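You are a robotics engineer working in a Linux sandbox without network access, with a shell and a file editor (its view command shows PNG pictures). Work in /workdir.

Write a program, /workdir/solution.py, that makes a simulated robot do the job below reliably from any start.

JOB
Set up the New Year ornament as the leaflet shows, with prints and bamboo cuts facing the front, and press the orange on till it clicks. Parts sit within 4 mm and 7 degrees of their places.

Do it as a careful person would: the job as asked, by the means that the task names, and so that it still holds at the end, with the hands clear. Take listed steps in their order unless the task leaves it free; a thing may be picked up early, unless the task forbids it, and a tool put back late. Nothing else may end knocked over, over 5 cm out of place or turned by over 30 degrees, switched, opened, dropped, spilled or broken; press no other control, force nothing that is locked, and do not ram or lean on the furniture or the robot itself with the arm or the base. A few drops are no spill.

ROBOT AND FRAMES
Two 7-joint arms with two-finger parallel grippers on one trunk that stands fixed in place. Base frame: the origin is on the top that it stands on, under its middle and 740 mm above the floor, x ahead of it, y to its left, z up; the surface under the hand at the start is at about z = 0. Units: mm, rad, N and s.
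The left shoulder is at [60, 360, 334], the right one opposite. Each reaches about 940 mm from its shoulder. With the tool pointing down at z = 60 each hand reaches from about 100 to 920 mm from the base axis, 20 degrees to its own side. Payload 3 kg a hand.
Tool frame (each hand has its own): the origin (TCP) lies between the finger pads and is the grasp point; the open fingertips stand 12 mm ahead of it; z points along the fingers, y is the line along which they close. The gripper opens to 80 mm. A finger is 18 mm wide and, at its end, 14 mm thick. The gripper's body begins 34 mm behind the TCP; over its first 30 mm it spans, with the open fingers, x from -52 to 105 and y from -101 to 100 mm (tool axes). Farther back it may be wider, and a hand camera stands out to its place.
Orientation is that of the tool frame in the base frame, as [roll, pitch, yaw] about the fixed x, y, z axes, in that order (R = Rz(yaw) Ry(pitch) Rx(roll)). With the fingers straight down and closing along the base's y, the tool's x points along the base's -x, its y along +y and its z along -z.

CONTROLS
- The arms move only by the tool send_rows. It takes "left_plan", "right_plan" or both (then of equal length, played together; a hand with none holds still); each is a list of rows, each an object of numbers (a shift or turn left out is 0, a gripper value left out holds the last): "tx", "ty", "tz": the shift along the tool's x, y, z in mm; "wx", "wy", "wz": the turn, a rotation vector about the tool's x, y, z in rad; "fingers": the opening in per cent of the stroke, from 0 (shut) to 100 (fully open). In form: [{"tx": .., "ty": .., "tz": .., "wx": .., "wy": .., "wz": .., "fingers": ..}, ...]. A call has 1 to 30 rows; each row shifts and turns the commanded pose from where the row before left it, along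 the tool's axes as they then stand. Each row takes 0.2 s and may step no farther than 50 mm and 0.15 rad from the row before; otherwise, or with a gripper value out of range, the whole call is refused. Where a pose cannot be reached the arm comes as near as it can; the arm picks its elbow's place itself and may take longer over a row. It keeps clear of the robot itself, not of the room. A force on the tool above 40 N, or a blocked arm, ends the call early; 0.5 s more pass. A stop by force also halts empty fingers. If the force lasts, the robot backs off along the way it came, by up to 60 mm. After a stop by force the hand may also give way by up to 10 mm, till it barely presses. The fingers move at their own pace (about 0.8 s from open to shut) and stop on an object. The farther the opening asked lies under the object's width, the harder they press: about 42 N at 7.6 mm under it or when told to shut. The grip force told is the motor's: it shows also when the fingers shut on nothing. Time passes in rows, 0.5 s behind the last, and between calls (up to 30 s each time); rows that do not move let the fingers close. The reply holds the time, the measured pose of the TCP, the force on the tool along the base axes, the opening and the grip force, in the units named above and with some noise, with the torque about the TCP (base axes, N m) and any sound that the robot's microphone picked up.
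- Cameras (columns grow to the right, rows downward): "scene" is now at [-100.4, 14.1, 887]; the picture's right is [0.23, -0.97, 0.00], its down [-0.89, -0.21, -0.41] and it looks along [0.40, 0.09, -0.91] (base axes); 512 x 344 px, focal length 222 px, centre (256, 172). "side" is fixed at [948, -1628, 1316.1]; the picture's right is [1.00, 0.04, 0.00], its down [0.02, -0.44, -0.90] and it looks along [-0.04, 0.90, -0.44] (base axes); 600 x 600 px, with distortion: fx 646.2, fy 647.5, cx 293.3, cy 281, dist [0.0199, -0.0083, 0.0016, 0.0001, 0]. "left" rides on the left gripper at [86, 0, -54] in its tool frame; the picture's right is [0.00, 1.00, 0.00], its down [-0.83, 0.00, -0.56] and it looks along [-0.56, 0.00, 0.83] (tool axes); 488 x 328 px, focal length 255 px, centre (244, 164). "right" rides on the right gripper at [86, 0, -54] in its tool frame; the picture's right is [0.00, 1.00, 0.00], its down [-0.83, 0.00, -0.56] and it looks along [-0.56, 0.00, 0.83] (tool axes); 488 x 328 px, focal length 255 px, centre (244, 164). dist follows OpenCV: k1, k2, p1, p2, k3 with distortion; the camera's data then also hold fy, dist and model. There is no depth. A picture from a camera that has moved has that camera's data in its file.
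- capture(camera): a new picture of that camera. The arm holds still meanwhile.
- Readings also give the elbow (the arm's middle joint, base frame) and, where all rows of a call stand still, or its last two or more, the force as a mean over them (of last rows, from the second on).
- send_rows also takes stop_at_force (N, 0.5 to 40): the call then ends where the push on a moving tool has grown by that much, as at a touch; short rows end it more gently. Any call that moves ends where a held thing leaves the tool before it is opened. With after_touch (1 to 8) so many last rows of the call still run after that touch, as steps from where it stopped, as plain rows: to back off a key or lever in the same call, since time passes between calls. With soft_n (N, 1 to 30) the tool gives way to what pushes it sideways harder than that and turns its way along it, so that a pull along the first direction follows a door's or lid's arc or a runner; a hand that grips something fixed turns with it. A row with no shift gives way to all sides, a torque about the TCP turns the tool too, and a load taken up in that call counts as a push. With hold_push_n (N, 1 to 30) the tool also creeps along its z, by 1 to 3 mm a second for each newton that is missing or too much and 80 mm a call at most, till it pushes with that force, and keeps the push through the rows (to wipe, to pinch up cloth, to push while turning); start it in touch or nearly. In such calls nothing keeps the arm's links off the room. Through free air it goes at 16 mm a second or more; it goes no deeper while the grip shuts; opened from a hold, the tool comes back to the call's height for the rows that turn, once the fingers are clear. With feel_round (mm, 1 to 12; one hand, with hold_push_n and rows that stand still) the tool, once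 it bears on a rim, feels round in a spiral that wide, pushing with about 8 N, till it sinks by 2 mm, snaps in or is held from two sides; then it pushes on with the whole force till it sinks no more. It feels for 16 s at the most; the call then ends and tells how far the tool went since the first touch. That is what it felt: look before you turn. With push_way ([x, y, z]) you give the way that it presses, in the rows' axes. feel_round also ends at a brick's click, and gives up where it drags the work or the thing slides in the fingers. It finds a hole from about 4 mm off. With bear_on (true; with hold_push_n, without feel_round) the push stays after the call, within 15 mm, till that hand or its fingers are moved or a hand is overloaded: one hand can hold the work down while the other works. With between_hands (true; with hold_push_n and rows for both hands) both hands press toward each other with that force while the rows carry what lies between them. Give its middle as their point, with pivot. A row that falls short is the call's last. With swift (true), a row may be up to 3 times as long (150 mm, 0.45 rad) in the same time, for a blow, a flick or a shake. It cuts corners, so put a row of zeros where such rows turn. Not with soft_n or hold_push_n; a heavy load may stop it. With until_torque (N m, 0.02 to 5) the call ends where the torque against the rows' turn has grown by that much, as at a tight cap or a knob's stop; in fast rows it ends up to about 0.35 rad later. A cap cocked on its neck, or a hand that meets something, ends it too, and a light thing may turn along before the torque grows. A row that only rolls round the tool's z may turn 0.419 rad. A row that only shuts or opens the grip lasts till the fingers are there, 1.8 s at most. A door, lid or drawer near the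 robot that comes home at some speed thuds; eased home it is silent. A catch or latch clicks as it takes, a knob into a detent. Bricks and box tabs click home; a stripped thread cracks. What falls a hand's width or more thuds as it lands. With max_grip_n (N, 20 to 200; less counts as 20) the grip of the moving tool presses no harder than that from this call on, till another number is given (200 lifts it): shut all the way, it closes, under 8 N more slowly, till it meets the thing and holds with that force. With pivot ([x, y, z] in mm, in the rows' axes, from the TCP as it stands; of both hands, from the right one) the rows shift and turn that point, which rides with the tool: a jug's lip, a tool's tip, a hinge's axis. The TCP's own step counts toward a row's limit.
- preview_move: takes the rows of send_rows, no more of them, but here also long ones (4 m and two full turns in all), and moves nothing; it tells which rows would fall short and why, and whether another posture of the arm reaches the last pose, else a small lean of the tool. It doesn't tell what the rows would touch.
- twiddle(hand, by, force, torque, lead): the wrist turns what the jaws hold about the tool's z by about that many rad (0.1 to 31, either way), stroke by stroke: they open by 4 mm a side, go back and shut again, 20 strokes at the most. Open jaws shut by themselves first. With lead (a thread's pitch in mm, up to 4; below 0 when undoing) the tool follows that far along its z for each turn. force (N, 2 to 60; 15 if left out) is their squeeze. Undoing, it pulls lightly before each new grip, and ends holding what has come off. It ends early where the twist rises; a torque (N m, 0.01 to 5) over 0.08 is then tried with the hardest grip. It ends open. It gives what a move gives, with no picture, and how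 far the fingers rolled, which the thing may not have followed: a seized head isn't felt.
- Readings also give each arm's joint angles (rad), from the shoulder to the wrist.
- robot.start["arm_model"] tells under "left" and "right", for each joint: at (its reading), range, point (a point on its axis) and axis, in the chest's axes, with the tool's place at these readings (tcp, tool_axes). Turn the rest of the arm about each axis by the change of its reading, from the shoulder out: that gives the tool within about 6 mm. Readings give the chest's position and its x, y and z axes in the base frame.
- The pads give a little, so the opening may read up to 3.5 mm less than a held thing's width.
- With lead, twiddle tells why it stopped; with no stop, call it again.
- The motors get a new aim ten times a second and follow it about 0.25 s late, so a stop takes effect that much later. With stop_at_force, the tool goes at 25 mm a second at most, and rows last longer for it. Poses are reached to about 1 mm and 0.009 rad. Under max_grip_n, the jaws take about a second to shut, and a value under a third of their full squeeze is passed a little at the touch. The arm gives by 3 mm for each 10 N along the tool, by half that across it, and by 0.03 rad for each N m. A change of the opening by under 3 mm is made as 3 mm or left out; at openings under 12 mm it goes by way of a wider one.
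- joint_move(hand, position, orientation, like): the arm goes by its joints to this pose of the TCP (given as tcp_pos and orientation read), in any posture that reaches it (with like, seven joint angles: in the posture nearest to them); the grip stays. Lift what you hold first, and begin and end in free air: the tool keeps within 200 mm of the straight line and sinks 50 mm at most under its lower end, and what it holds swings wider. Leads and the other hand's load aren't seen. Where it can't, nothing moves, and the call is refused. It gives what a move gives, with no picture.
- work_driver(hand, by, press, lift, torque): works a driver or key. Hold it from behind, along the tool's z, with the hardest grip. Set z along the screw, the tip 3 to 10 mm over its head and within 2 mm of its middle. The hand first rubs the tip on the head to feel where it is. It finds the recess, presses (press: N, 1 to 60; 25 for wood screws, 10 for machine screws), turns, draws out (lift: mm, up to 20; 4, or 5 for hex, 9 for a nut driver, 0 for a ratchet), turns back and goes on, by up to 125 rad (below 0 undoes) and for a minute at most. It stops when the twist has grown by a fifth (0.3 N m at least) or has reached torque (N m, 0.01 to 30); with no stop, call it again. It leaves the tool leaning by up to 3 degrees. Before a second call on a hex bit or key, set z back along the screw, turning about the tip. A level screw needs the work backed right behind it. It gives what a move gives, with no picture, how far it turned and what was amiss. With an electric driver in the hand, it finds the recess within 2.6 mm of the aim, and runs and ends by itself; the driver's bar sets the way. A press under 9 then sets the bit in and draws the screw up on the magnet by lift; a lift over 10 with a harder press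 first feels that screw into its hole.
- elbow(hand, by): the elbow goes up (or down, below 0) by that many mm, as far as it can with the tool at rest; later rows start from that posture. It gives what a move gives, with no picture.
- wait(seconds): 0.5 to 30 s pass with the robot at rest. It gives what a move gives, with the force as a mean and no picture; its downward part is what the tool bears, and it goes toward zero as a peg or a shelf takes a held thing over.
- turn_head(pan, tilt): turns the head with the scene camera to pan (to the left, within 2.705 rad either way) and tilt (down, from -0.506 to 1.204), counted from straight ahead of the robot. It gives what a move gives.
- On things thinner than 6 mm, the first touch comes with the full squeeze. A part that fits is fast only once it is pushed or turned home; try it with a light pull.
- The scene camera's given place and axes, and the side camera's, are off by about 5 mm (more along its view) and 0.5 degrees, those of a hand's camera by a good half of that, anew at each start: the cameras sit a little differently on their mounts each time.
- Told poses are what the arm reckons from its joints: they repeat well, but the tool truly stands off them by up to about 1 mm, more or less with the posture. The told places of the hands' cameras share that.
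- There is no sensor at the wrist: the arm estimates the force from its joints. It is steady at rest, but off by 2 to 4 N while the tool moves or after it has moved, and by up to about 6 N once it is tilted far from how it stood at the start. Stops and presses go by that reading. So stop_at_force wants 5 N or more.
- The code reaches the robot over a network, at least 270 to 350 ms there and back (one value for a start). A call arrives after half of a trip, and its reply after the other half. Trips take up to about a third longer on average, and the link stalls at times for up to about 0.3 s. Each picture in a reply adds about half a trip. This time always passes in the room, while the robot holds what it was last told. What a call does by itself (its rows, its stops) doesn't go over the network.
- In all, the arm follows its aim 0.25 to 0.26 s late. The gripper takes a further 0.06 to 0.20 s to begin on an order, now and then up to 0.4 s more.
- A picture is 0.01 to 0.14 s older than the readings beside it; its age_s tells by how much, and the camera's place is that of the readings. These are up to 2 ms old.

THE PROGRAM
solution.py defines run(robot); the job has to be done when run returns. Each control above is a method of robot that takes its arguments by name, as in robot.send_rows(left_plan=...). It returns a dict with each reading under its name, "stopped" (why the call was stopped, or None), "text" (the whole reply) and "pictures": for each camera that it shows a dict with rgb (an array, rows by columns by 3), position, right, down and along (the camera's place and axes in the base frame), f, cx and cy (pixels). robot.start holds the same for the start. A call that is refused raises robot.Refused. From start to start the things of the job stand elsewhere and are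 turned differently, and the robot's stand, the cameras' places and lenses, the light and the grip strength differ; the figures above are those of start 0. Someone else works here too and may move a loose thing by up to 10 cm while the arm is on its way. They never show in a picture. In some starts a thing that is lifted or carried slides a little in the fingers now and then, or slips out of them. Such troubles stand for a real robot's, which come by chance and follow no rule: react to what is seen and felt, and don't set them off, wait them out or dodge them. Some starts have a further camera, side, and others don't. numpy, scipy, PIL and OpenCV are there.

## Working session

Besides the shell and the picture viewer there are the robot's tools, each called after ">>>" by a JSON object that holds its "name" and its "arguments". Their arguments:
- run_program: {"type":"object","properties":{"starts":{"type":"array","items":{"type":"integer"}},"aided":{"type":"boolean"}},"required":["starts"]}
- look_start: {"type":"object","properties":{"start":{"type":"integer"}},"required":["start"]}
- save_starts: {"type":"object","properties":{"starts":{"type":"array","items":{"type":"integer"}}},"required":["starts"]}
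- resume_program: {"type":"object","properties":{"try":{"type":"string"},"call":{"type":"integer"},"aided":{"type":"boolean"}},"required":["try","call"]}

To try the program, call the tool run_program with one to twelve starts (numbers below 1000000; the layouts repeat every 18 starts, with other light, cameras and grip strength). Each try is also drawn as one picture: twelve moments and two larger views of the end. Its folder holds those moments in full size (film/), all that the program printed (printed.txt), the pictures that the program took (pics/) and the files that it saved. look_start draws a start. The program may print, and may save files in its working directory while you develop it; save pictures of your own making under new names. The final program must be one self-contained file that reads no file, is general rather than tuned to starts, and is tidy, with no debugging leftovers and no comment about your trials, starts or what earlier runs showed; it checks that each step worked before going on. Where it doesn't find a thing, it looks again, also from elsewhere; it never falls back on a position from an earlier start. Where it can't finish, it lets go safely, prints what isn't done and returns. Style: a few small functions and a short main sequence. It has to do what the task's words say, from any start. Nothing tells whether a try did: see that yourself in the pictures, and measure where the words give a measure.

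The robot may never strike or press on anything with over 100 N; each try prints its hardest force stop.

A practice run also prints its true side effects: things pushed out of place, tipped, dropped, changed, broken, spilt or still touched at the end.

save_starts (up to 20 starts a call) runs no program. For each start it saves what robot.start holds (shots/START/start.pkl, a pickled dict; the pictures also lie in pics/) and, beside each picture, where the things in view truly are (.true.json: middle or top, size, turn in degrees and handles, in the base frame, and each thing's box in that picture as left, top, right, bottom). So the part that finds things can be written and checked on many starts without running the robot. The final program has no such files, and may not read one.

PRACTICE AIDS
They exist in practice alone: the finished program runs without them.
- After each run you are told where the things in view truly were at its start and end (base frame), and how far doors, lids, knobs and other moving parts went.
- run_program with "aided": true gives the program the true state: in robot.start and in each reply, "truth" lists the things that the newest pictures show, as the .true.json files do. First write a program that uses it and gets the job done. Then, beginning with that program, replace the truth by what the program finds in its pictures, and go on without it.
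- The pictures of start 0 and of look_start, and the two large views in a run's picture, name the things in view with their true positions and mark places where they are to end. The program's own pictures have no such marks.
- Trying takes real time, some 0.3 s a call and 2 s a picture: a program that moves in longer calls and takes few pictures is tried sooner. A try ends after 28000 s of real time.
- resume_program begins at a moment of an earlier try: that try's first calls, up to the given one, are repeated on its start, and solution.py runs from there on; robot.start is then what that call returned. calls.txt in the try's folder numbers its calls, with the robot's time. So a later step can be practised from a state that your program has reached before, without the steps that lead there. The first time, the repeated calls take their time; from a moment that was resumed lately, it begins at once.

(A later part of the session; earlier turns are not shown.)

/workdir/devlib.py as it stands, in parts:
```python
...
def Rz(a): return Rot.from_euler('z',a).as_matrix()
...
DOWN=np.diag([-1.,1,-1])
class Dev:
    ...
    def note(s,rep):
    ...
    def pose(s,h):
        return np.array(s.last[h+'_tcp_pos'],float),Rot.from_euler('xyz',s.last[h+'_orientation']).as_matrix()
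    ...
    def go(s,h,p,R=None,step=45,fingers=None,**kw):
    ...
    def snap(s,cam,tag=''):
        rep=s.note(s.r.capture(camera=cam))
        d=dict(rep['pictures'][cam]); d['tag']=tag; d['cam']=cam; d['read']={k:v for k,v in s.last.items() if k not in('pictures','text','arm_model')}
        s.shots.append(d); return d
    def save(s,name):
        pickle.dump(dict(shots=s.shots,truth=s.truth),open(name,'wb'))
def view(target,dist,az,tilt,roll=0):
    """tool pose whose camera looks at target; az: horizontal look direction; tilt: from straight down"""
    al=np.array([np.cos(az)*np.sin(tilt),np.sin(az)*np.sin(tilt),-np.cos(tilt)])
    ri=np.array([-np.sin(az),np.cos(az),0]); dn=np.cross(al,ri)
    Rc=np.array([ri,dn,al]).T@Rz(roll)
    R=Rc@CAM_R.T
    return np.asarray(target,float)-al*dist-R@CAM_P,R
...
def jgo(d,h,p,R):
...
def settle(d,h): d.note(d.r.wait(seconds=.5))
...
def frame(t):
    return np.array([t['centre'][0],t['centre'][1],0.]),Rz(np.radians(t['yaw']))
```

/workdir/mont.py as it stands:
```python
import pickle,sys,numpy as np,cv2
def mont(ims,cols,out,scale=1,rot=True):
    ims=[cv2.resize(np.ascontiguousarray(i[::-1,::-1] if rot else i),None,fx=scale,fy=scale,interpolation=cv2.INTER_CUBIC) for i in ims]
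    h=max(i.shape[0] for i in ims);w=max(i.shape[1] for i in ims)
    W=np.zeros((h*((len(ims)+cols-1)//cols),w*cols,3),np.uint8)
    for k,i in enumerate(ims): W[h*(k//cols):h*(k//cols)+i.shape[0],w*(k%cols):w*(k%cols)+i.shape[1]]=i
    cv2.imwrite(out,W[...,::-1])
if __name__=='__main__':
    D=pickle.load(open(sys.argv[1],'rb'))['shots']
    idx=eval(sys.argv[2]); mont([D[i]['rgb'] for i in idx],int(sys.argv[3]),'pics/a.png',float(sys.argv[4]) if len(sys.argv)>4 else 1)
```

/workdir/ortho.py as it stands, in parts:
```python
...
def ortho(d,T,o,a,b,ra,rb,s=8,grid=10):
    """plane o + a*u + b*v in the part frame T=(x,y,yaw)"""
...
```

View /workdir/pics/a.png

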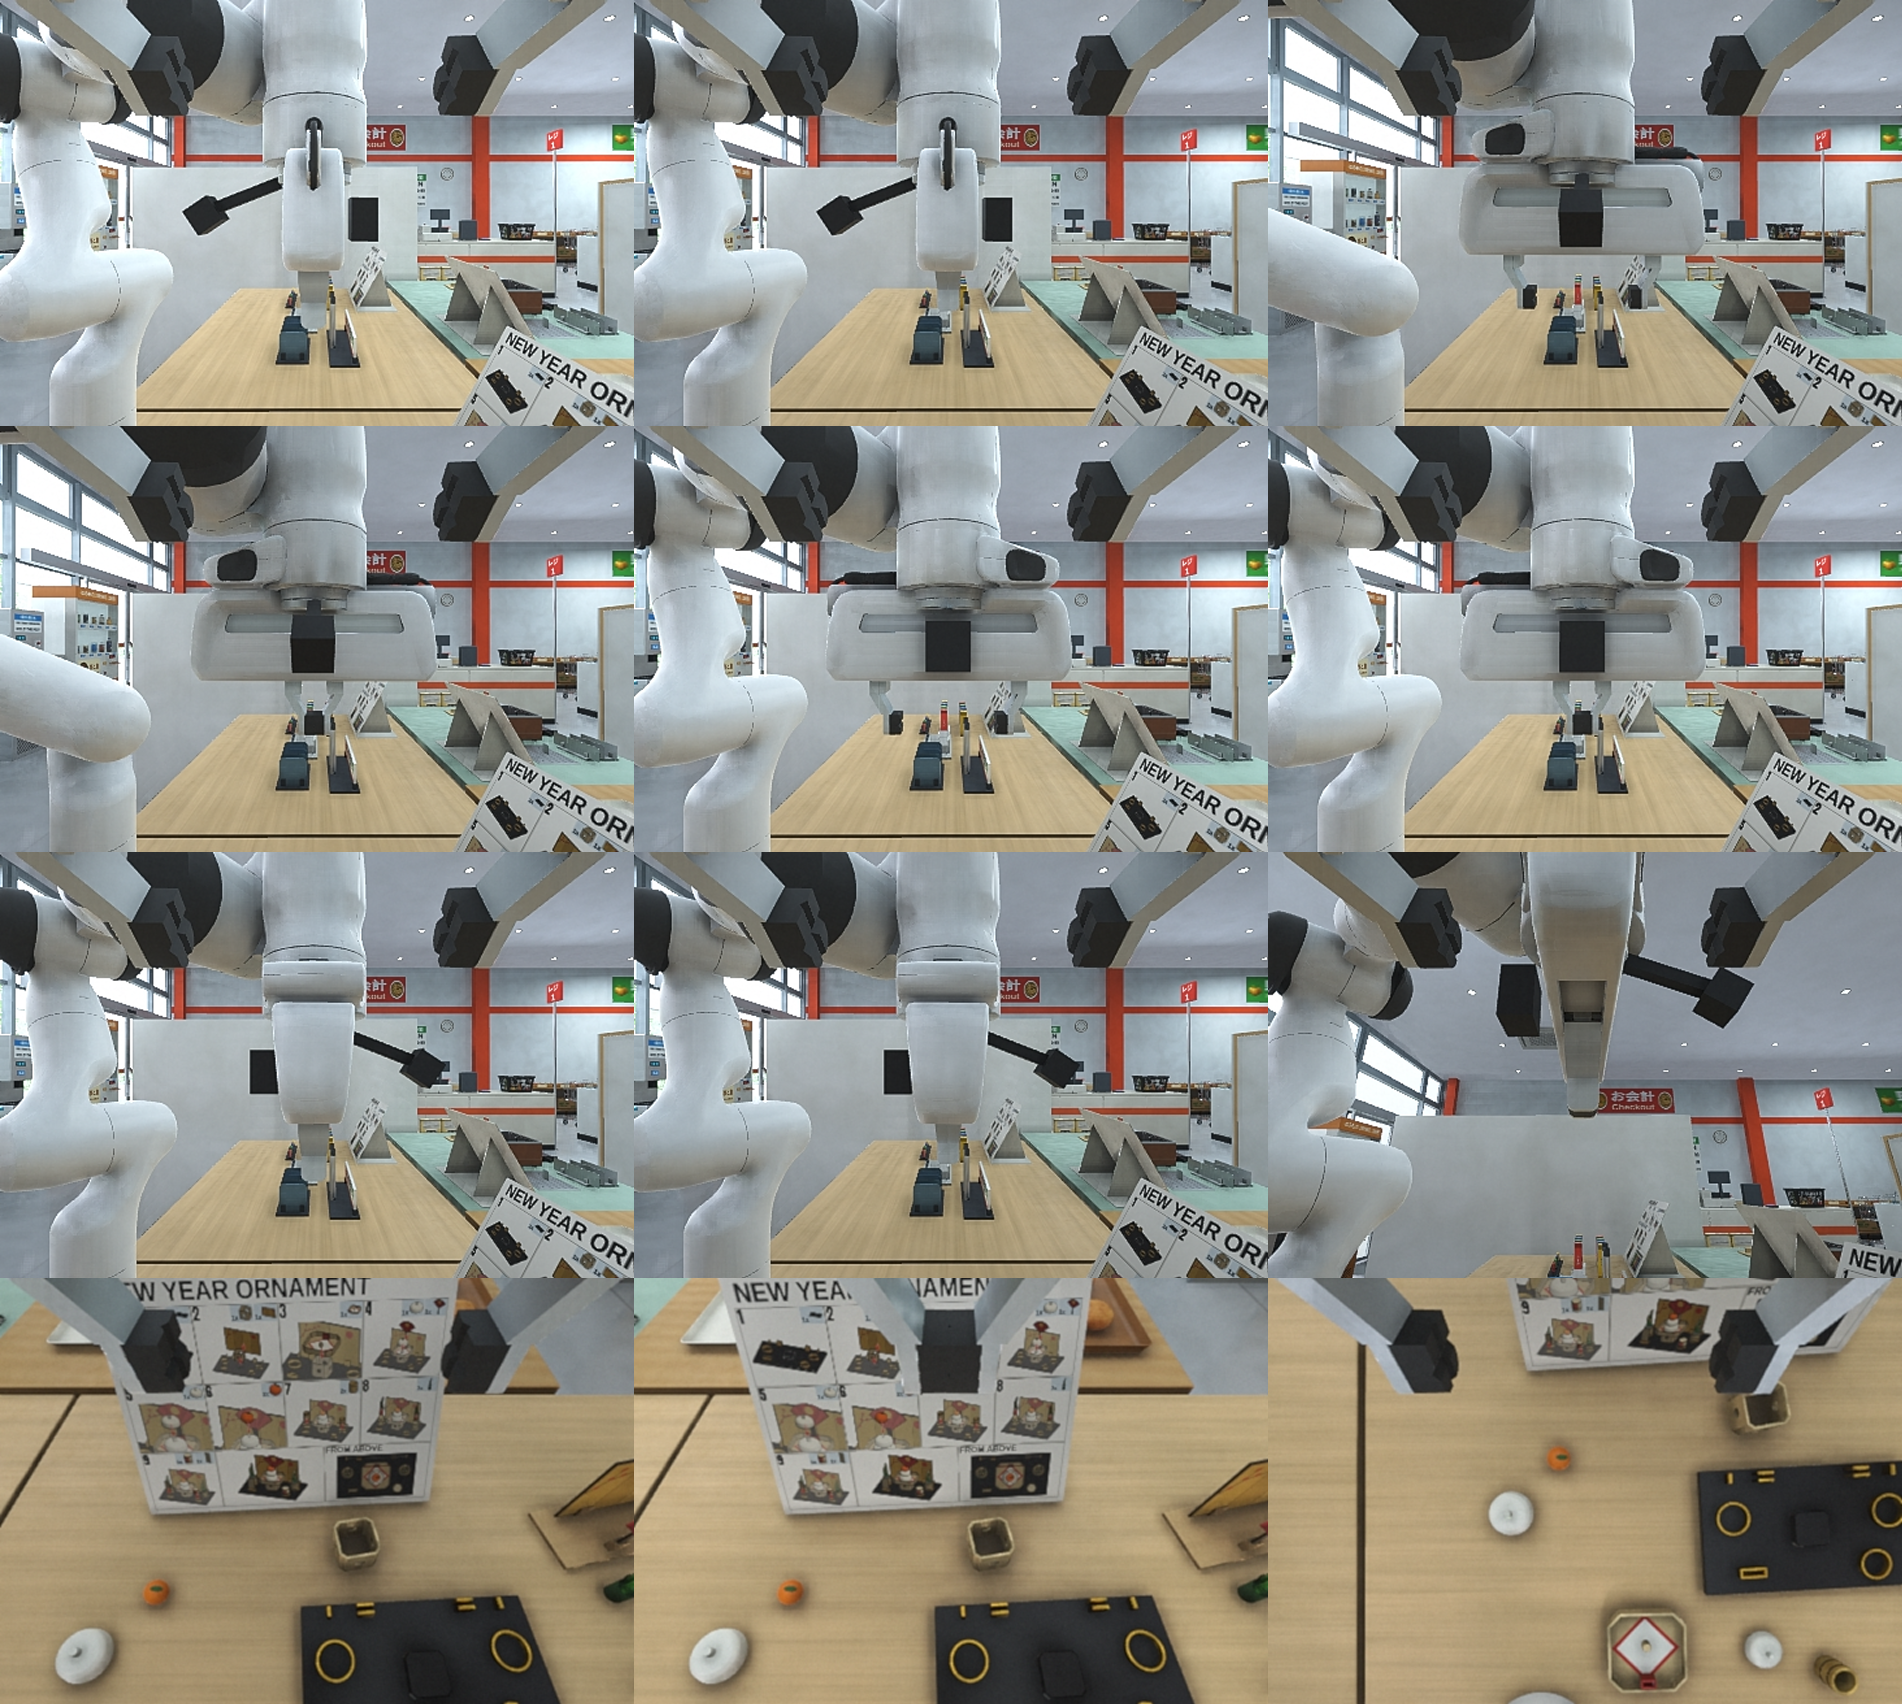

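```bash
cd /workdir; python - <<'E'
from ortho import *
from mont import mont
from scipy.spatial.transform import Rotation as Rot
D=pickle.load(open('/workdir/runs/006_start4/ex1.pkl','rb'));S=D['shots']
def tool(d):
    R=Rot.from_euler('xyz',d['read']['left_orientation']).as_matrix();p=np.array(d['read']['left_tcp_pos'])
    return dict(rgb=d['rgb'],P=R.T@(d['P']-p),R=R.T@d['R'])
ims=[]
for i,a in((47,(1,0,0)),(59,(1,0,0)),(51,(0,1,0)),(57,(0,1,0))):
    t=tool(S[i]); print(t['P'])
    ims.append(ortho(t,(0,0,0),(0,0,0),a,(0,0,-1),(-120,120),(-20,170),4))
mont(ims,2,'pics/a.png',1,False)
mont([S[i]['rgb'] for i in(2,3,4,6,7,8,17,18,19,20,21,22,38,39,44,46)],4,'pics/b.png')
E
```

```text
[  -0.75899944 -284.50326641  -67.6958788 ]
[-6.23879723e-02  2.84871902e+02 -6.83089407e+01]
[284.87402337  -0.74090567 -68.81125096]
[-284.61209755   -0.32796035  -67.93966223]
```

View /workdir/pics/a.png

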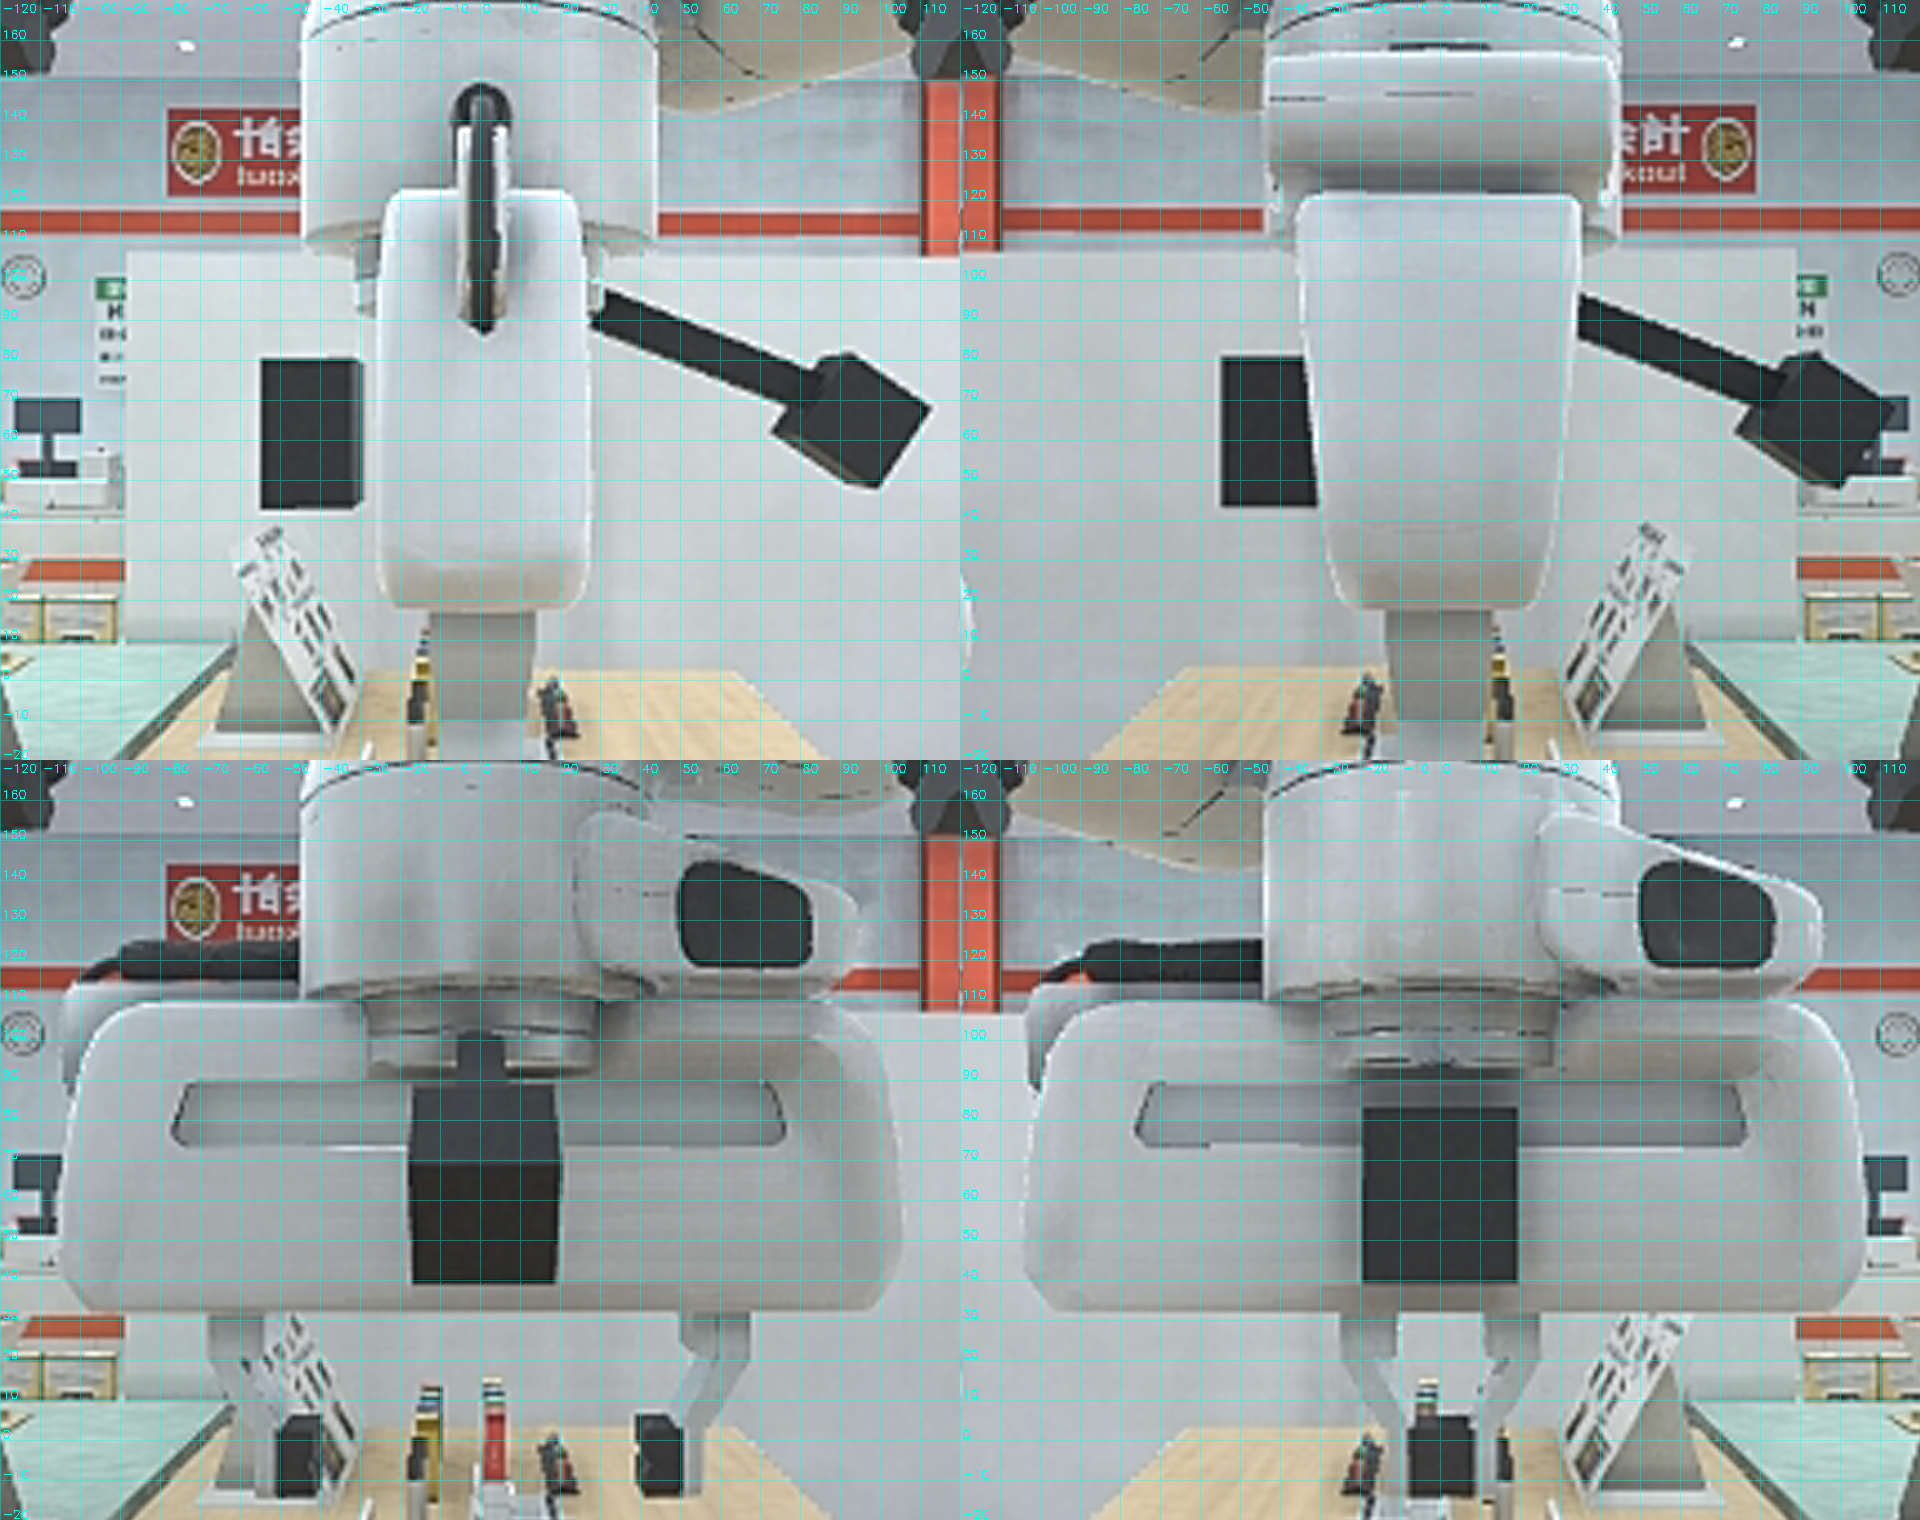

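View /workdir/pics/b.png

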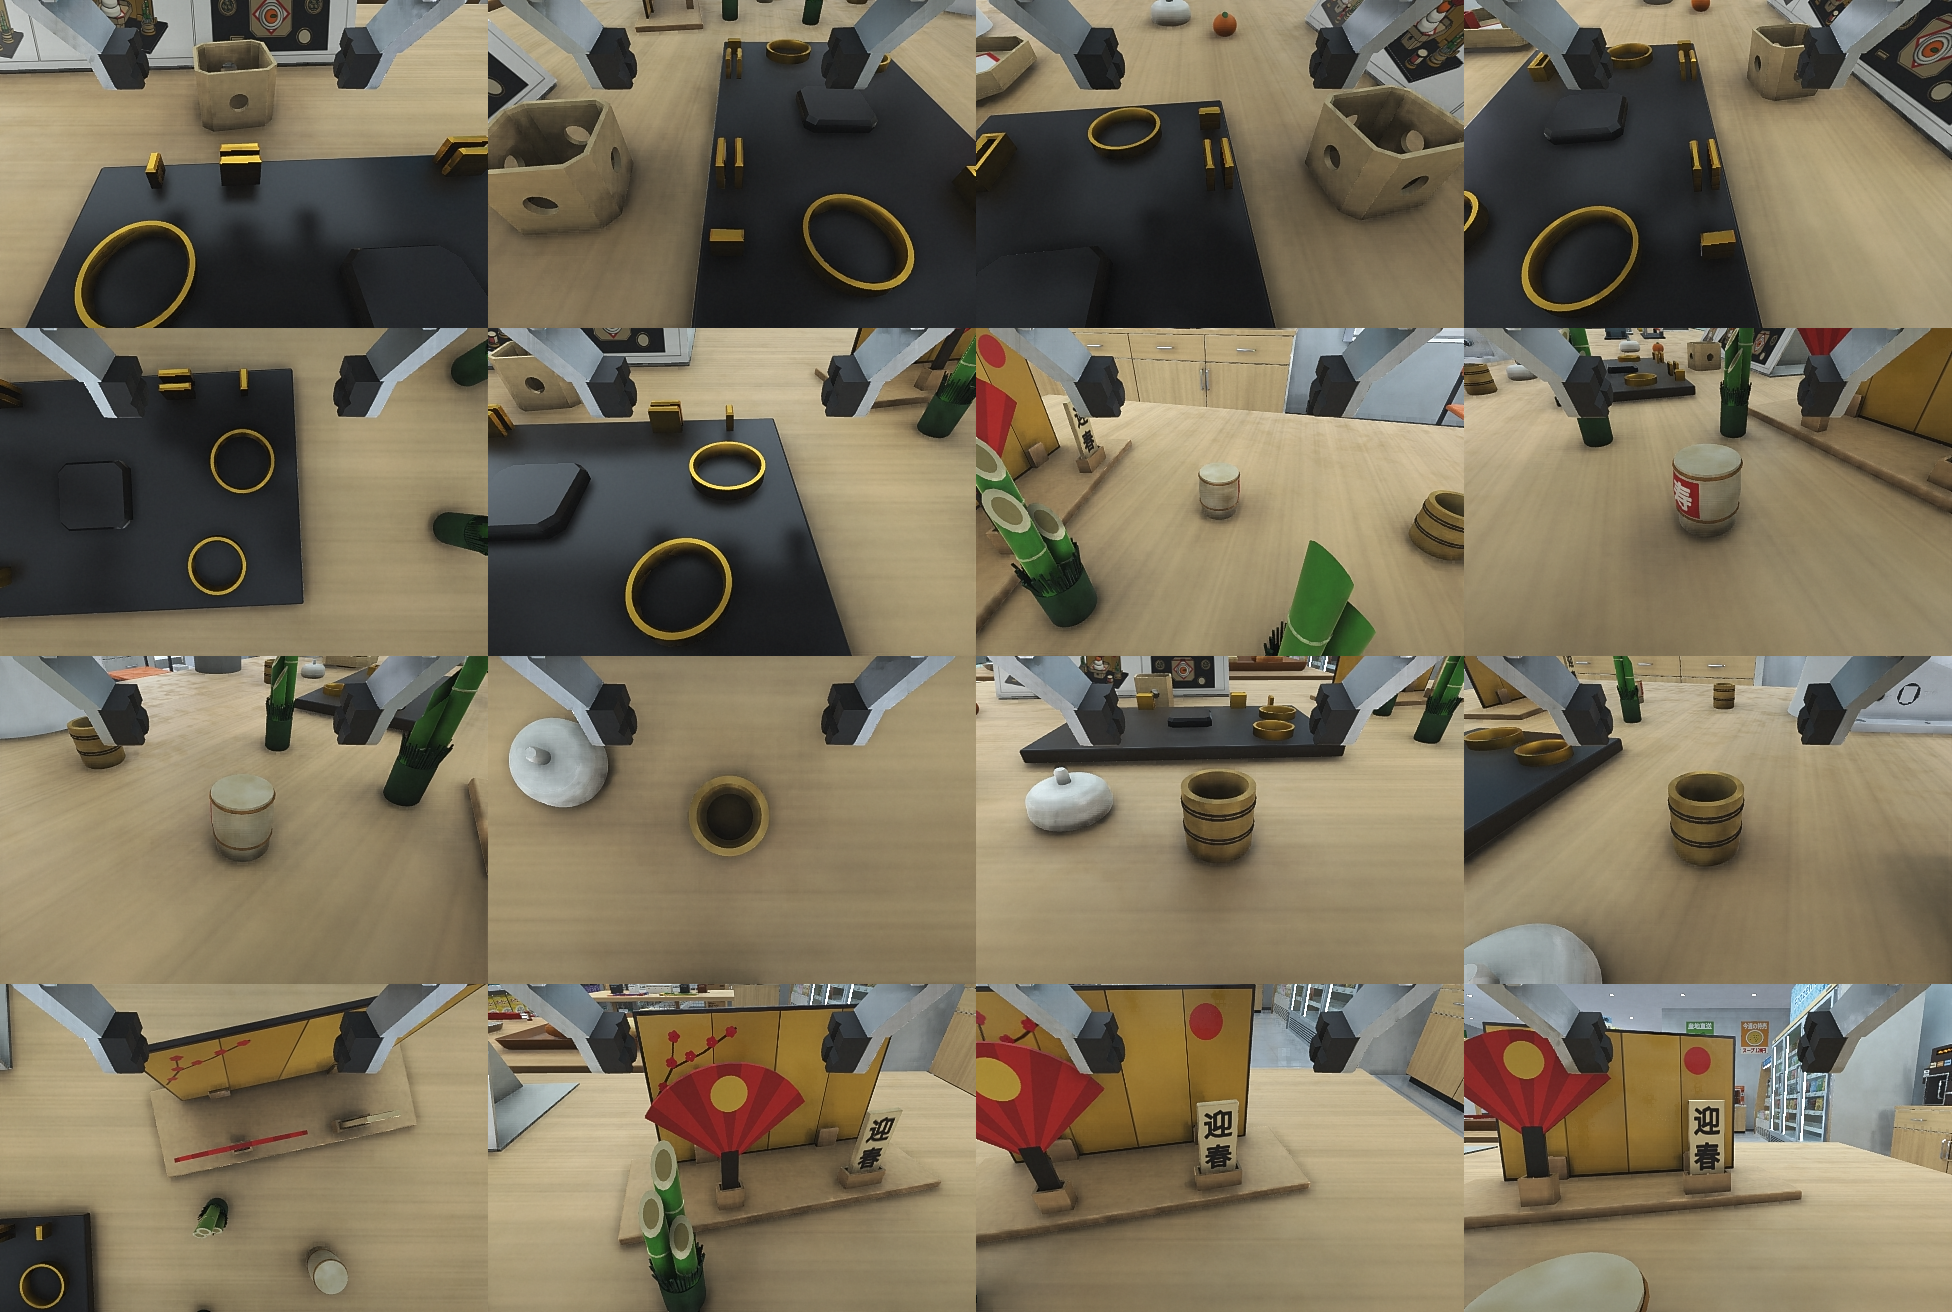

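```bash
cd /workdir; cat > solution.py <<'E'
import sys,os
sys.path.insert(0,'/workdir')
from devlib import *
G={'offering stand foot':(32,75),'offering tray':(30,35),'large mochi':(14,78),'small mochi':(13.5,70),'toy orange':(13.5,55),
   'straw tub0':(24,55),'sake barrel':(24,55),'bamboo bundle1':(72,45),'red fan':(100,25),'greeting plaque':(66,25),'gold screen':(120,25)}
def grip(d,h,w,**kw):
    r=d.note(d.r.send_rows(**{h+'_plan':[{'fingers':w/.8}]},**kw)); return r
def run(robot):
    d=Dev(robot)
    T=dict(d.truth)
    h='left'
    jgo(d,'right',[300,-600,330],DOWN)
    for k,(z,w) in G.items():
        t=T[k]; o,B=frame(t); yaw=np.radians(t['yaw'])
        per={'offering stand foot':np.pi/2,'offering tray':np.pi/2}.get(k,np.pi)
        yaw=(yaw+per/2)%per-per/2
        if k in('large mochi','small mochi','toy orange','straw tub0','sake barrel'): yaw=0
        R=Rz(yaw)@DOWN
        jgo(d,h,o+[0,0,300],R); grip(d,h,w)
        d.go(h,o+[0,0,z+50],R); settle(d,h); d.snap(h,'pre '+k)
        r=d.go(h,o+[0,0,z],R,stop_at_force=8)
        r=grip(d,h,0,max_grip_n=25); print(k,'width',r[h+'_gripper_width'],r[h+'_finger_force'],d.pose(h)[0]-o,r[h+'_wrist_force'])
        d.go(h,o+[0,0,z+30],R,step=10); d.go(h,o+[0,0,300],R)
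        S=np.array([400,50,420.]); jgo(d,h,S,DOWN); settle(d,h); d.snap(h,'own '+k)
        print(d.last['text'] if k=='toy orange' else '',[x for x in d.last['truth'] if x['name'] in k])
        for yy,tl,dist in((0,90,190),(0,120,160),(np.pi/2,90,160),(np.pi/2,135,160)):
            jgo(d,h,S,Rz(yy)@DOWN)
            p,Q=view(S-[0,0,z*.8 if tl>90 else z*.6],dist,np.pi/2,np.radians(tl),np.pi if tl>90 else np.pi)
            if not jgo(d,'right',p,Q):
                p,Q=view(S-[0,0,z*.8 if tl>90 else z*.6],dist+40,np.pi/2,np.radians(tl)); jgo(d,'right',p,Q)
            settle(d,h); d.snap('right','held '+k)
        jgo(d,'right',[300,-600,330],DOWN)
        jgo(d,h,o+[0,0,300],R); d.go(h,o+[0,0,z+30],R); r=d.go(h,o+[0,0,z],R,stop_at_force=8); print(r['stopped'])
        grip(d,h,w); d.go(h,o+[0,0,300],R)
        d.save('ex1.pkl')
E
```

```text
(no output)
```

>>> {"name": "run_program", "arguments": {"starts": [9], "aided": true}}

```text
start 9: the program ran to its end; ended at 622 s after 416 calls; force stops 0; side effects: none; picture: runs/007_start9/film.png
truly, at the start (base frame, mm): lacquer board middle [372.0, 83.0, 16.0], turned -95.0 degrees; offering stand foot middle [409.0, 307.0, 22.0], turned 36.0 degrees; offering tray middle [294.0, 426.0, 15.0], turned -108.0 degrees; large mochi middle [177.0, 218.0, 17.0], turned 171.0 degrees; small mochi middle [520.0, 81.0, 15.0], turned -13.0 degrees; straw tub middle [543.0, -4.0, 17.0], turned 116.0 degrees; bamboo bundle middle [405.0, -104.0, 50.0], turned -94.0 degrees; straw tub middle [157.0, 40.0, 17.0], turned 147.0 degrees; bamboo bundle middle [398.0, -237.0, 50.0], turned -141.0 degrees; sake barrel middle [353.0, -120.0, 18.0], turned -119.0 degrees; gold screen middle [585.0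, -219.0, 71.0], turned -79.0 degrees; red fan middle [517.0, -181.0, 61.0], turned -79.0 degrees; greeting plaque middle [538.0, -290.0, 41.0], turned -79.0 degrees; toy orange middle [538.0, 243.0, 12.0], turned 75.0 degrees; leaflet middle [688.0, 298.0, 133.0], turned -90.0 degrees; ornament holder middle [556.0, -225.0, 14.0], turned -79.0 degrees
truly, at the end (base frame, mm): lacquer board middle [372.0, 83.0, 16.0], turned -95.0 degrees; offering stand foot middle [409.0, 306.0, 22.0], turned 36.0 degrees; offering tray middle [294.0, 426.0, 15.0], turned -108.0 degrees; large mochi middle [177.0, 218.0, 17.0], turned 171.0 degrees; small mochi middle [520.0, 81.0, 15.0], turned -14.0 degrees; straw tub middle [544.0, -4.0, 17.0], turned 106.0 degrees; bamboo bundle middle [405.0, -104.0, 50.0], turned -94.0 degrees; straw tub middle [157.0, 40.0, 17.0], turned 147.0 degrees; bamboo bundle middle [398.0, -238.0, 50.0], turned -142.0 degrees; sake barrel middle [352.0, -120.0, 18.0], turned -119.0 degrees; gold screen middle [586.0, -224.0, 71.0], turned -79.0 degrees; red fan middle [516.0, -182.0, 61.0], turned -79.0 degrees; greeting plaque middle [537.0, -290.0, 41.0], turned -79.0 degrees; toy orange middle [539.0, 244.0, 12.0], turned 75.0 degrees; ornament holder middle [556.0, -225.0, 14.0], turned -79.0 degrees
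que width 0.0 18.6 [ 0.2  0.3 98.7] [-0.4, 1.4, -0.4]
short left [ 538. -290.   96.] 2.7 0.006
short left [ 538. -290.  300.] 133.6 0.006
jm left [400.  50. 420.] dq 0.003 err 0.1 t 3.7 None
 [{'name': 'greeting plaque', 'centre': [538.0, -290.0, 41.0], 'size': [26.0, 5.0, 66.0], 'yaw': -79.0, 'tilt': 0, 'foot_top_z': [8.0, 74.0]}]
jm left [400.  50. 420.] dq 0.002 err 0.2 t 1.8 None
refused it found no way there; nothing moved
jm right [400. -87. 421.] dq 0.005 err 0.4 t 3.2 None
jm left [400.  50. 420.] dq 0.002 err 0.2 t 1.7 None
refused it found no way there; nothing moved
jm right [400. -63. 349.] dq 0.006 err 0.2 t 2.6 None
refused it found no way there; nothing moved
refused it found no way there; nothing moved
jm right [400. -57. 421.] dq 0.005 err 0.2 t 3.5 None
refused it found no way there; nothing moved
refused it found no way there; nothing moved
jm right [400. -54. 320.] dq 0.016 err 0.9 t 3.8 None
jm right [ 300 -600  330] dq 0.003 err 0.7 t 4.4 None
no ik left [ 538. -290.  300.]
short left [ 538. -290.   96.] 2.9 0.012
STOP stopped in row 1 (left hand): the force on the tool changed by as much as was asked; the commanded pose now lies on the row's line, as far along as the tool got
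short left [ 538. -290.   66.] 32.3 0.017
stopped in row 1 (left hand): the force on the tool changed by as much as was asked; the commanded pose now lies on the row's line, as far along as the tool got
short left [ 538. -290.  300.] 111.9 0.004
jm left [ 585. -219.  300.] dq 0.047 err 0.5 t 1.6 None
gold screen width 4.2 24.5 [ 3.000e-01 -1.000e-01  1.204e+02] [-0.8, 0.6, 1.3]
jm left [400.  50. 420.] dq 0.008 err 0.6 t 3.8 None
 [{'name': 'gold screen', 'centre': [405.0, 50.0, 370.0], 'size': [200.0, 4.0, 125.0], 'yaw': 0.0, 'tilt': 0, 'foot_top_z': [307.0, 433.0]}]
jm left [400.  50. 420.] dq 0.008 err 0.5 t 1.8 None
refused it found no way there; nothing moved
jm right [400. -87. 389.] dq 0.003 err 0.4 t 3.4 None
jm left [400.  50. 420.] dq 0.008 err 0.5 t 1.7 None
refused it found no way there; nothing moved
jm right [400. -63. 306.] dq 0.005 err 0.7 t 2.4 None
refused it found no way there; nothing moved
refused it found no way there; nothing moved
jm right [400. -57. 389.] dq 0.007 err 0.5 t 3.4 None
refused it found no way there; nothing moved
refused it found no way there; nothing moved
jm right [400. -54. 277.] dq 0.049 err 0.7 t 3.9 None
jm right [ 300 -600  330] dq 0.003 err 0.6 t 4.6 None
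jm left [ 585. -219.  300.] dq 0.089 err 0.2 t 3.5 None
None
```

```bash
cd /workdir; grep -v '^jm\|^refused' runs/007_start9/printed.txt | cut -c1-230; python calib.py runs/007_start9/ex1.pkl; python -c "
import pickle
D=pickle.load(open('runs/007_start9/ex1.pkl','rb'))['shots']
print([(i,d['tag'][:18]) for i,d in enumerate(D) if d['tag'].startswith('pre')])
from mont import mont
mont([D[i+j]['rgb'] for i in (0,6,12,24,) for j in (1,2,3,5)],4,'pics/a.png',1)
"
```

```text
offering stand foot width 54.0 24.2 [ 0.4  0.3 32.2] [-0.7, 1.1, 1.0]
 [{'name': 'offering stand foot', 'centre': [399.0, 50.0, 409.0], 'size': [54.0, 54.0, 44.0], 'yaw': 0.0, 'tilt': 0, 'foot_top_z': [387.0, 432.0]}]
None
short left [294. 426.  80.] 138.5 0.005
short left [294. 426.  30.] 188.6 0.006
offering tray width 0.0 18.8 [1.000e-01 6.000e-01 2.185e+02] [-0.6, -0.3, -0.4]
short left [294. 426.  60.] 158.5 0.006
 [{'name': 'offering tray', 'centre': [294.0, 426.0, 15.0], 'size': [100.0, 100.0, 29.0], 'yaw': -108.0, 'tilt': 0, 'foot_top_z': [0.0, 29.0]}]
short left [294. 426.  60.] 158.5 0.002
short left [294. 426.  30.] 188.6 0.002
None
no ik left [177. 218. 300.]
short left [177. 218.  64.] 303.8 0.287
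short left [177. 218.  14.] 341.0 0.286
large mochi width 0.0 18.6 [106.  188.3 277.7] [-0.1, 0.6, 0.8]
short left [177. 218.  44.] 318.3 0.286
short left [177. 218. 300.] 195.5 0.257
 [{'name': 'large mochi', 'centre': [177.0, 218.0, 17.0], 'size': [58.0, 58.0, 34.0], 'yaw': 171.0, 'tilt': 0, 'foot_top_z': [0.0, 34.0]}]
no ik left [177. 218. 300.]
short left [177. 218.  44.] 124.4 0.002
short left [177. 218.  14.] 146.7 0.002
None
short left [177. 218. 300.] 166.9 0.013
small mochi width 44.1 23.9 [ 0.   0.1 13.7] [-1.4, 1.2, 1.1]
 [{'name': 'small mochi', 'centre': [400.0, 50.0, 420.0], 'size': [46.0, 46.0, 29.0], 'yaw': -14.0, 'tilt': 0, 'foot_top_z': [406.0, 435.0]}]
None
toy orange width 28.9 23.7 [-0.3 -0.4 12.8] [-1.2, 0.9, 0.1]
short left [538. 243. 300.] 2.0 0.008
taken [{'name': 'toy orange', 'centre': [401.0, 51.0, 419.0], 'size': [31.0, 31.0, 25.0], 'yaw': 75.0, 'tilt': 0, 'foot_top_z': [407.0, 431.0]}]
STOP stopped in row 1 (left hand): the force on the tool changed by as much as was asked; the commanded pose now lies on the row's line, as far along as the tool got
stopped in row 1 (left hand): the force on the tool changed by as much as was asked; the commanded pose now lies on the row's line, as far along as the tool got
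straw tub0 width 33.4 23.9 [-0.2  0.  24.5] [-0.7, 0.5, 0.5]
 [{'name': 'straw tub', 'centre': [400.0, 50.0, 412.0], 'size': [34.0, 34.0, 34.0], 'yaw': 115.0, 'tilt': 0, 'foot_top_z': [395.0, 430.0]}, {'name': 'straw tub', 'centre': [157.0, 40.0, 17.0], 'size': [34.0, 34.0, 34.0], 'yaw': 14
None
sake barrel width 31.2 24.0 [ 0.3  0.9 24.3] [-0.3, 0.5, 0.5]
 [{'name': 'sake barrel', 'centre': [400.0, 50.0, 415.0], 'size': [32.0, 32.0, 36.0], 'yaw': -119.0, 'tilt': 0, 'foot_top_z': [397.0, 433.0]}]
None
bamboo bundle1 width 18.2 23.6 [ 0.4  0.6 72.5] [-0.6, 0.9, 1.4]
 [{'name': 'bamboo bundle', 'centre': [405.0, -104.0, 50.0], 'size': [23.0, 23.0, 100.0], 'yaw': -94.0, 'tilt': 0, 'foot_top_z': [0.0, 100.0]}, {'name': 'bamboo bundle', 'centre': [399.0, 51.0, 398.0], 'size': [23.0, 23.0, 100.0],
None
red fan width 3.0 23.9 [ 0.4  0.6 99.9] [-1.0, 1.0, 0.9]
 [{'name': 'red fan', 'centre': [401.0, 50.0, 381.0], 'size': [95.0, 4.0, 106.0], 'yaw': 0.0, 'tilt': 0, 'foot_top_z': [328.0, 434.0]}]
None
no ik left [ 538. -290.  300.]
STOP stopped in row 2 (left hand): the force on the tool changed by as much as was asked; the commanded pose now lies on the row's line, as far along as the tool got
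short left [ 538. -290.   66.] 32.9 0.007
greeting plaque width 0.0 18.6 [ 0.2  0.3 98.7] [-0.4, 1.4, -0.4]
short left [ 538. -290.   96.] 2.7 0.006
short left [ 538. -290.  300.] 133.6 0.006
 [{'name': 'greeting plaque', 'centre': [538.0, -290.0, 41.0], 'size': [26.0, 5.0, 66.0], 'yaw': -79.0, 'tilt': 0, 'foot_top_z': [8.0, 74.0]}]
no ik left [ 538. -290.  300.]
short left [ 538. -290.   96.] 2.9 0.012
STOP stopped in row 1 (left hand): the force on the tool changed by as much as was asked; the commanded pose now lies on the row's line, as far along as the tool got
short left [ 538. -290.   66.] 32.3 0.017
stopped in row 1 (left hand): the force on the tool changed by as much as was asked; the commanded pose now lies on the row's line, as far along as the tool got
short left [ 538. -290.  300.] 111.9 0.004
gold screen width 4.2 24.5 [ 3.000e-01 -1.000e-01  1.204e+02] [-0.8, 0.6, 1.3]
 [{'name': 'gold screen', 'centre': [405.0, 50.0, 370.0], 'size': [200.0, 4.0, 125.0], 'yaw': 0.0, 'tilt': 0, 'foot_top_z': [307.0, 433.0]}]
None
2522 771 rms 0.3399264669493412 [  1.67 -23.29  36.93] [ 0.207 -0.111  0.112]
  free 0.3381410660434459 [  0.91 -31.83  48.91] [ 0.359 -0.305  0.113] [ 0.68 -1.28 -0.63]
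45512 38641 rms 0.24818288357649704 [35.03 -2.9   1.5 ] [-0.682 -0.048  0.141]
  free 0.24764981110123394 [34.88 -2.45  2.06] [-0.744  0.161  0.125] [-0.54  0.88  0.35]
[(0, 'pre offering stand'), (6, 'pre offering tray'), (12, 'pre large mochi'), (18, 'pre small mochi'), (24, 'pre toy orange'), (30, 'pre straw tub0'), (36, 'pre sake barrel'), (42, 'pre bamboo bundle1'), (48, 'pre red fan'), (54, 'pre greeting plaqu'), (60, 'pre gold screen')]
```

View /workdir/pics/a.png

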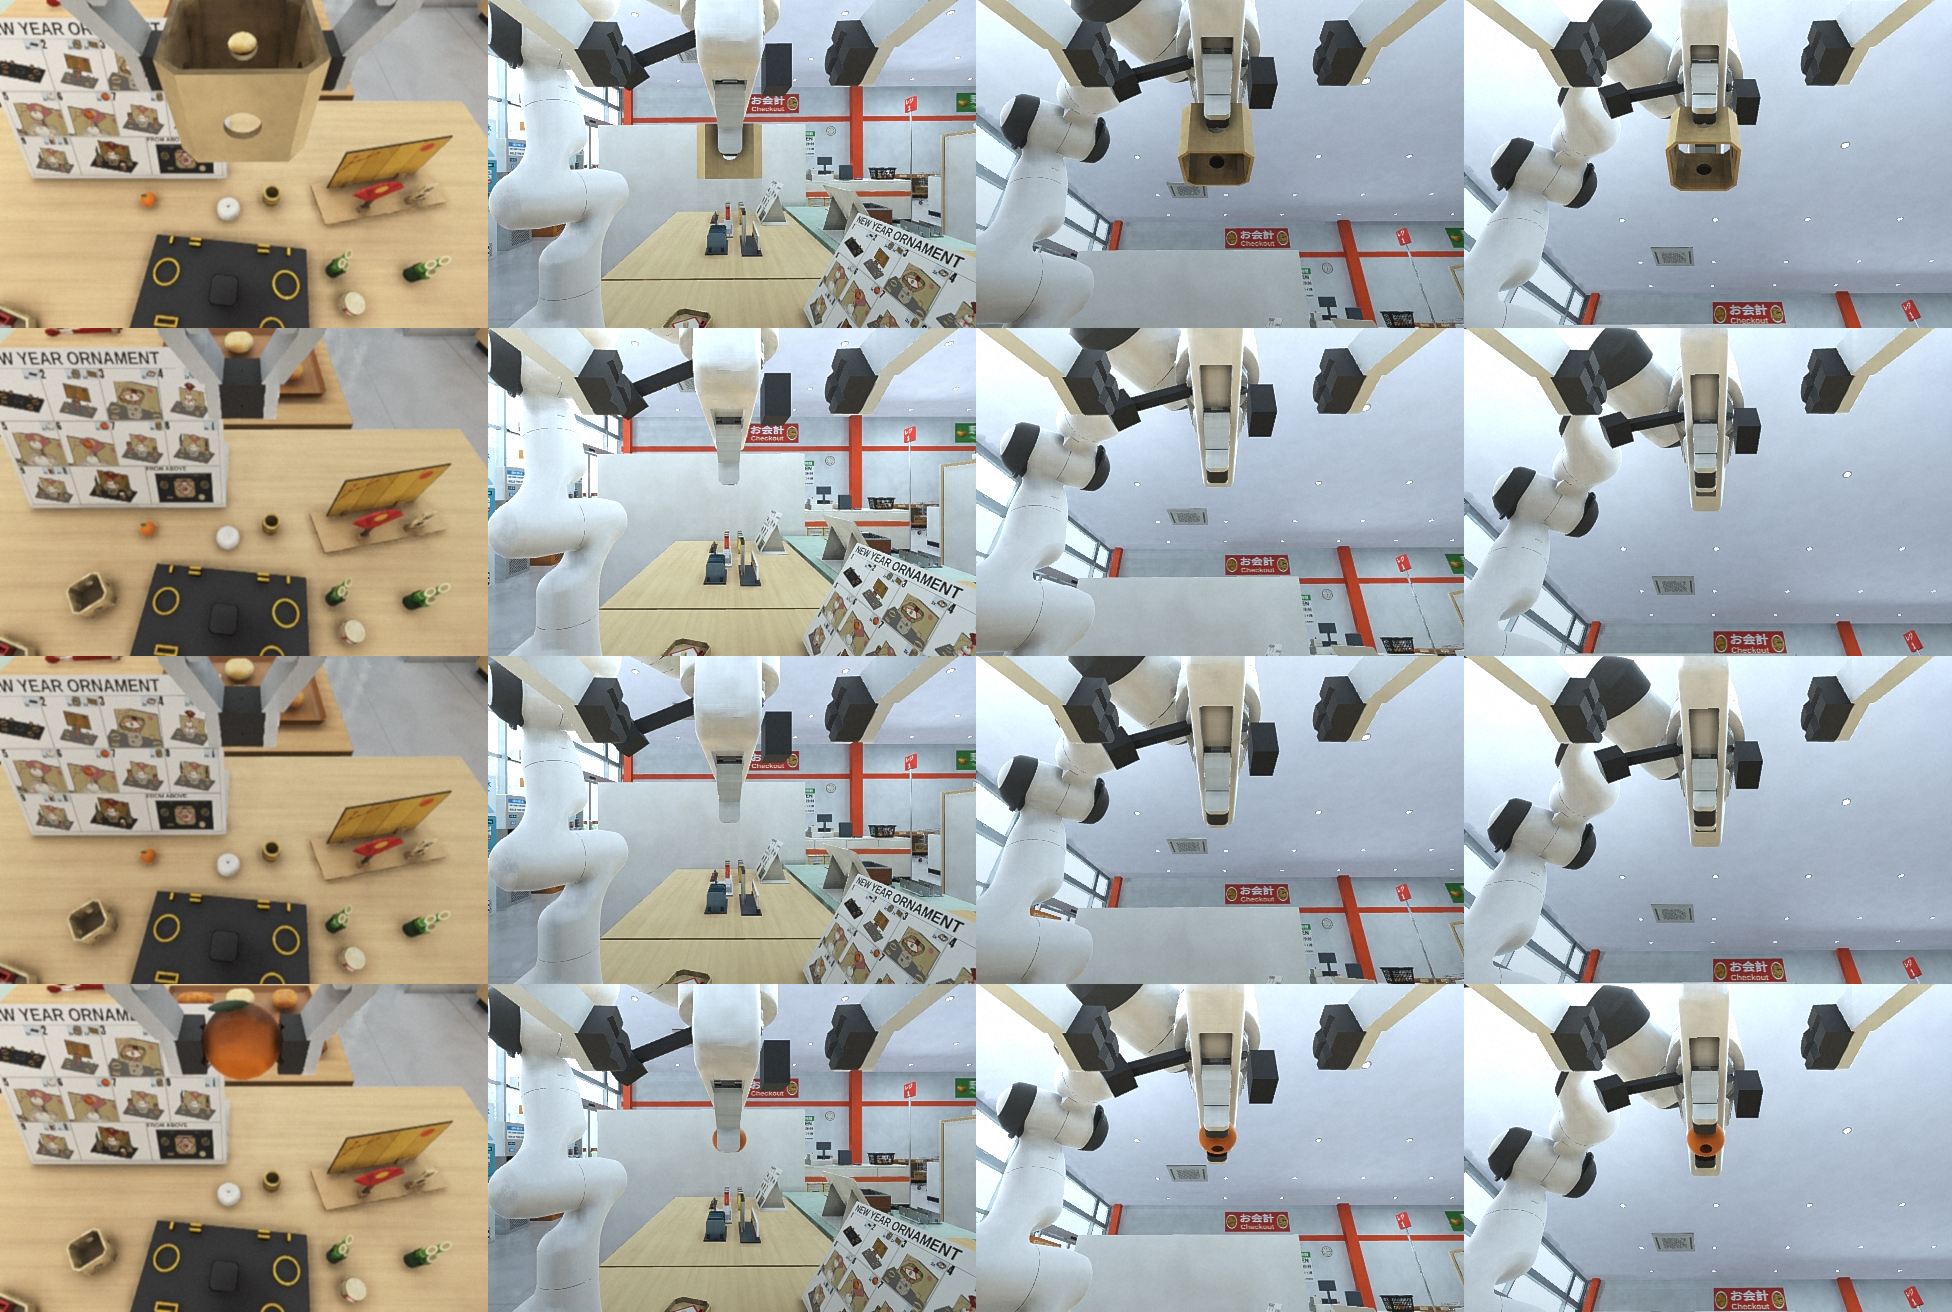

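```bash
cd /workdir; python -c "
import pickle
D=pickle.load(open('runs/007_start9/ex1.pkl','rb'))['shots']
from mont import mont
ims=[]
for i in (18,30,36,42,48,60):
    ims+= [D[i+1]['rgb'][100:328,130:358]]+[D[i+j]['rgb'][90:318 ,130:358] if i<40 else D[i+j]['rgb'][40:268 ,130:358] for j in (2,3,5)]
mont(ims,6,'pics/a.png',1.45)
"
```

```text
(no output)
```

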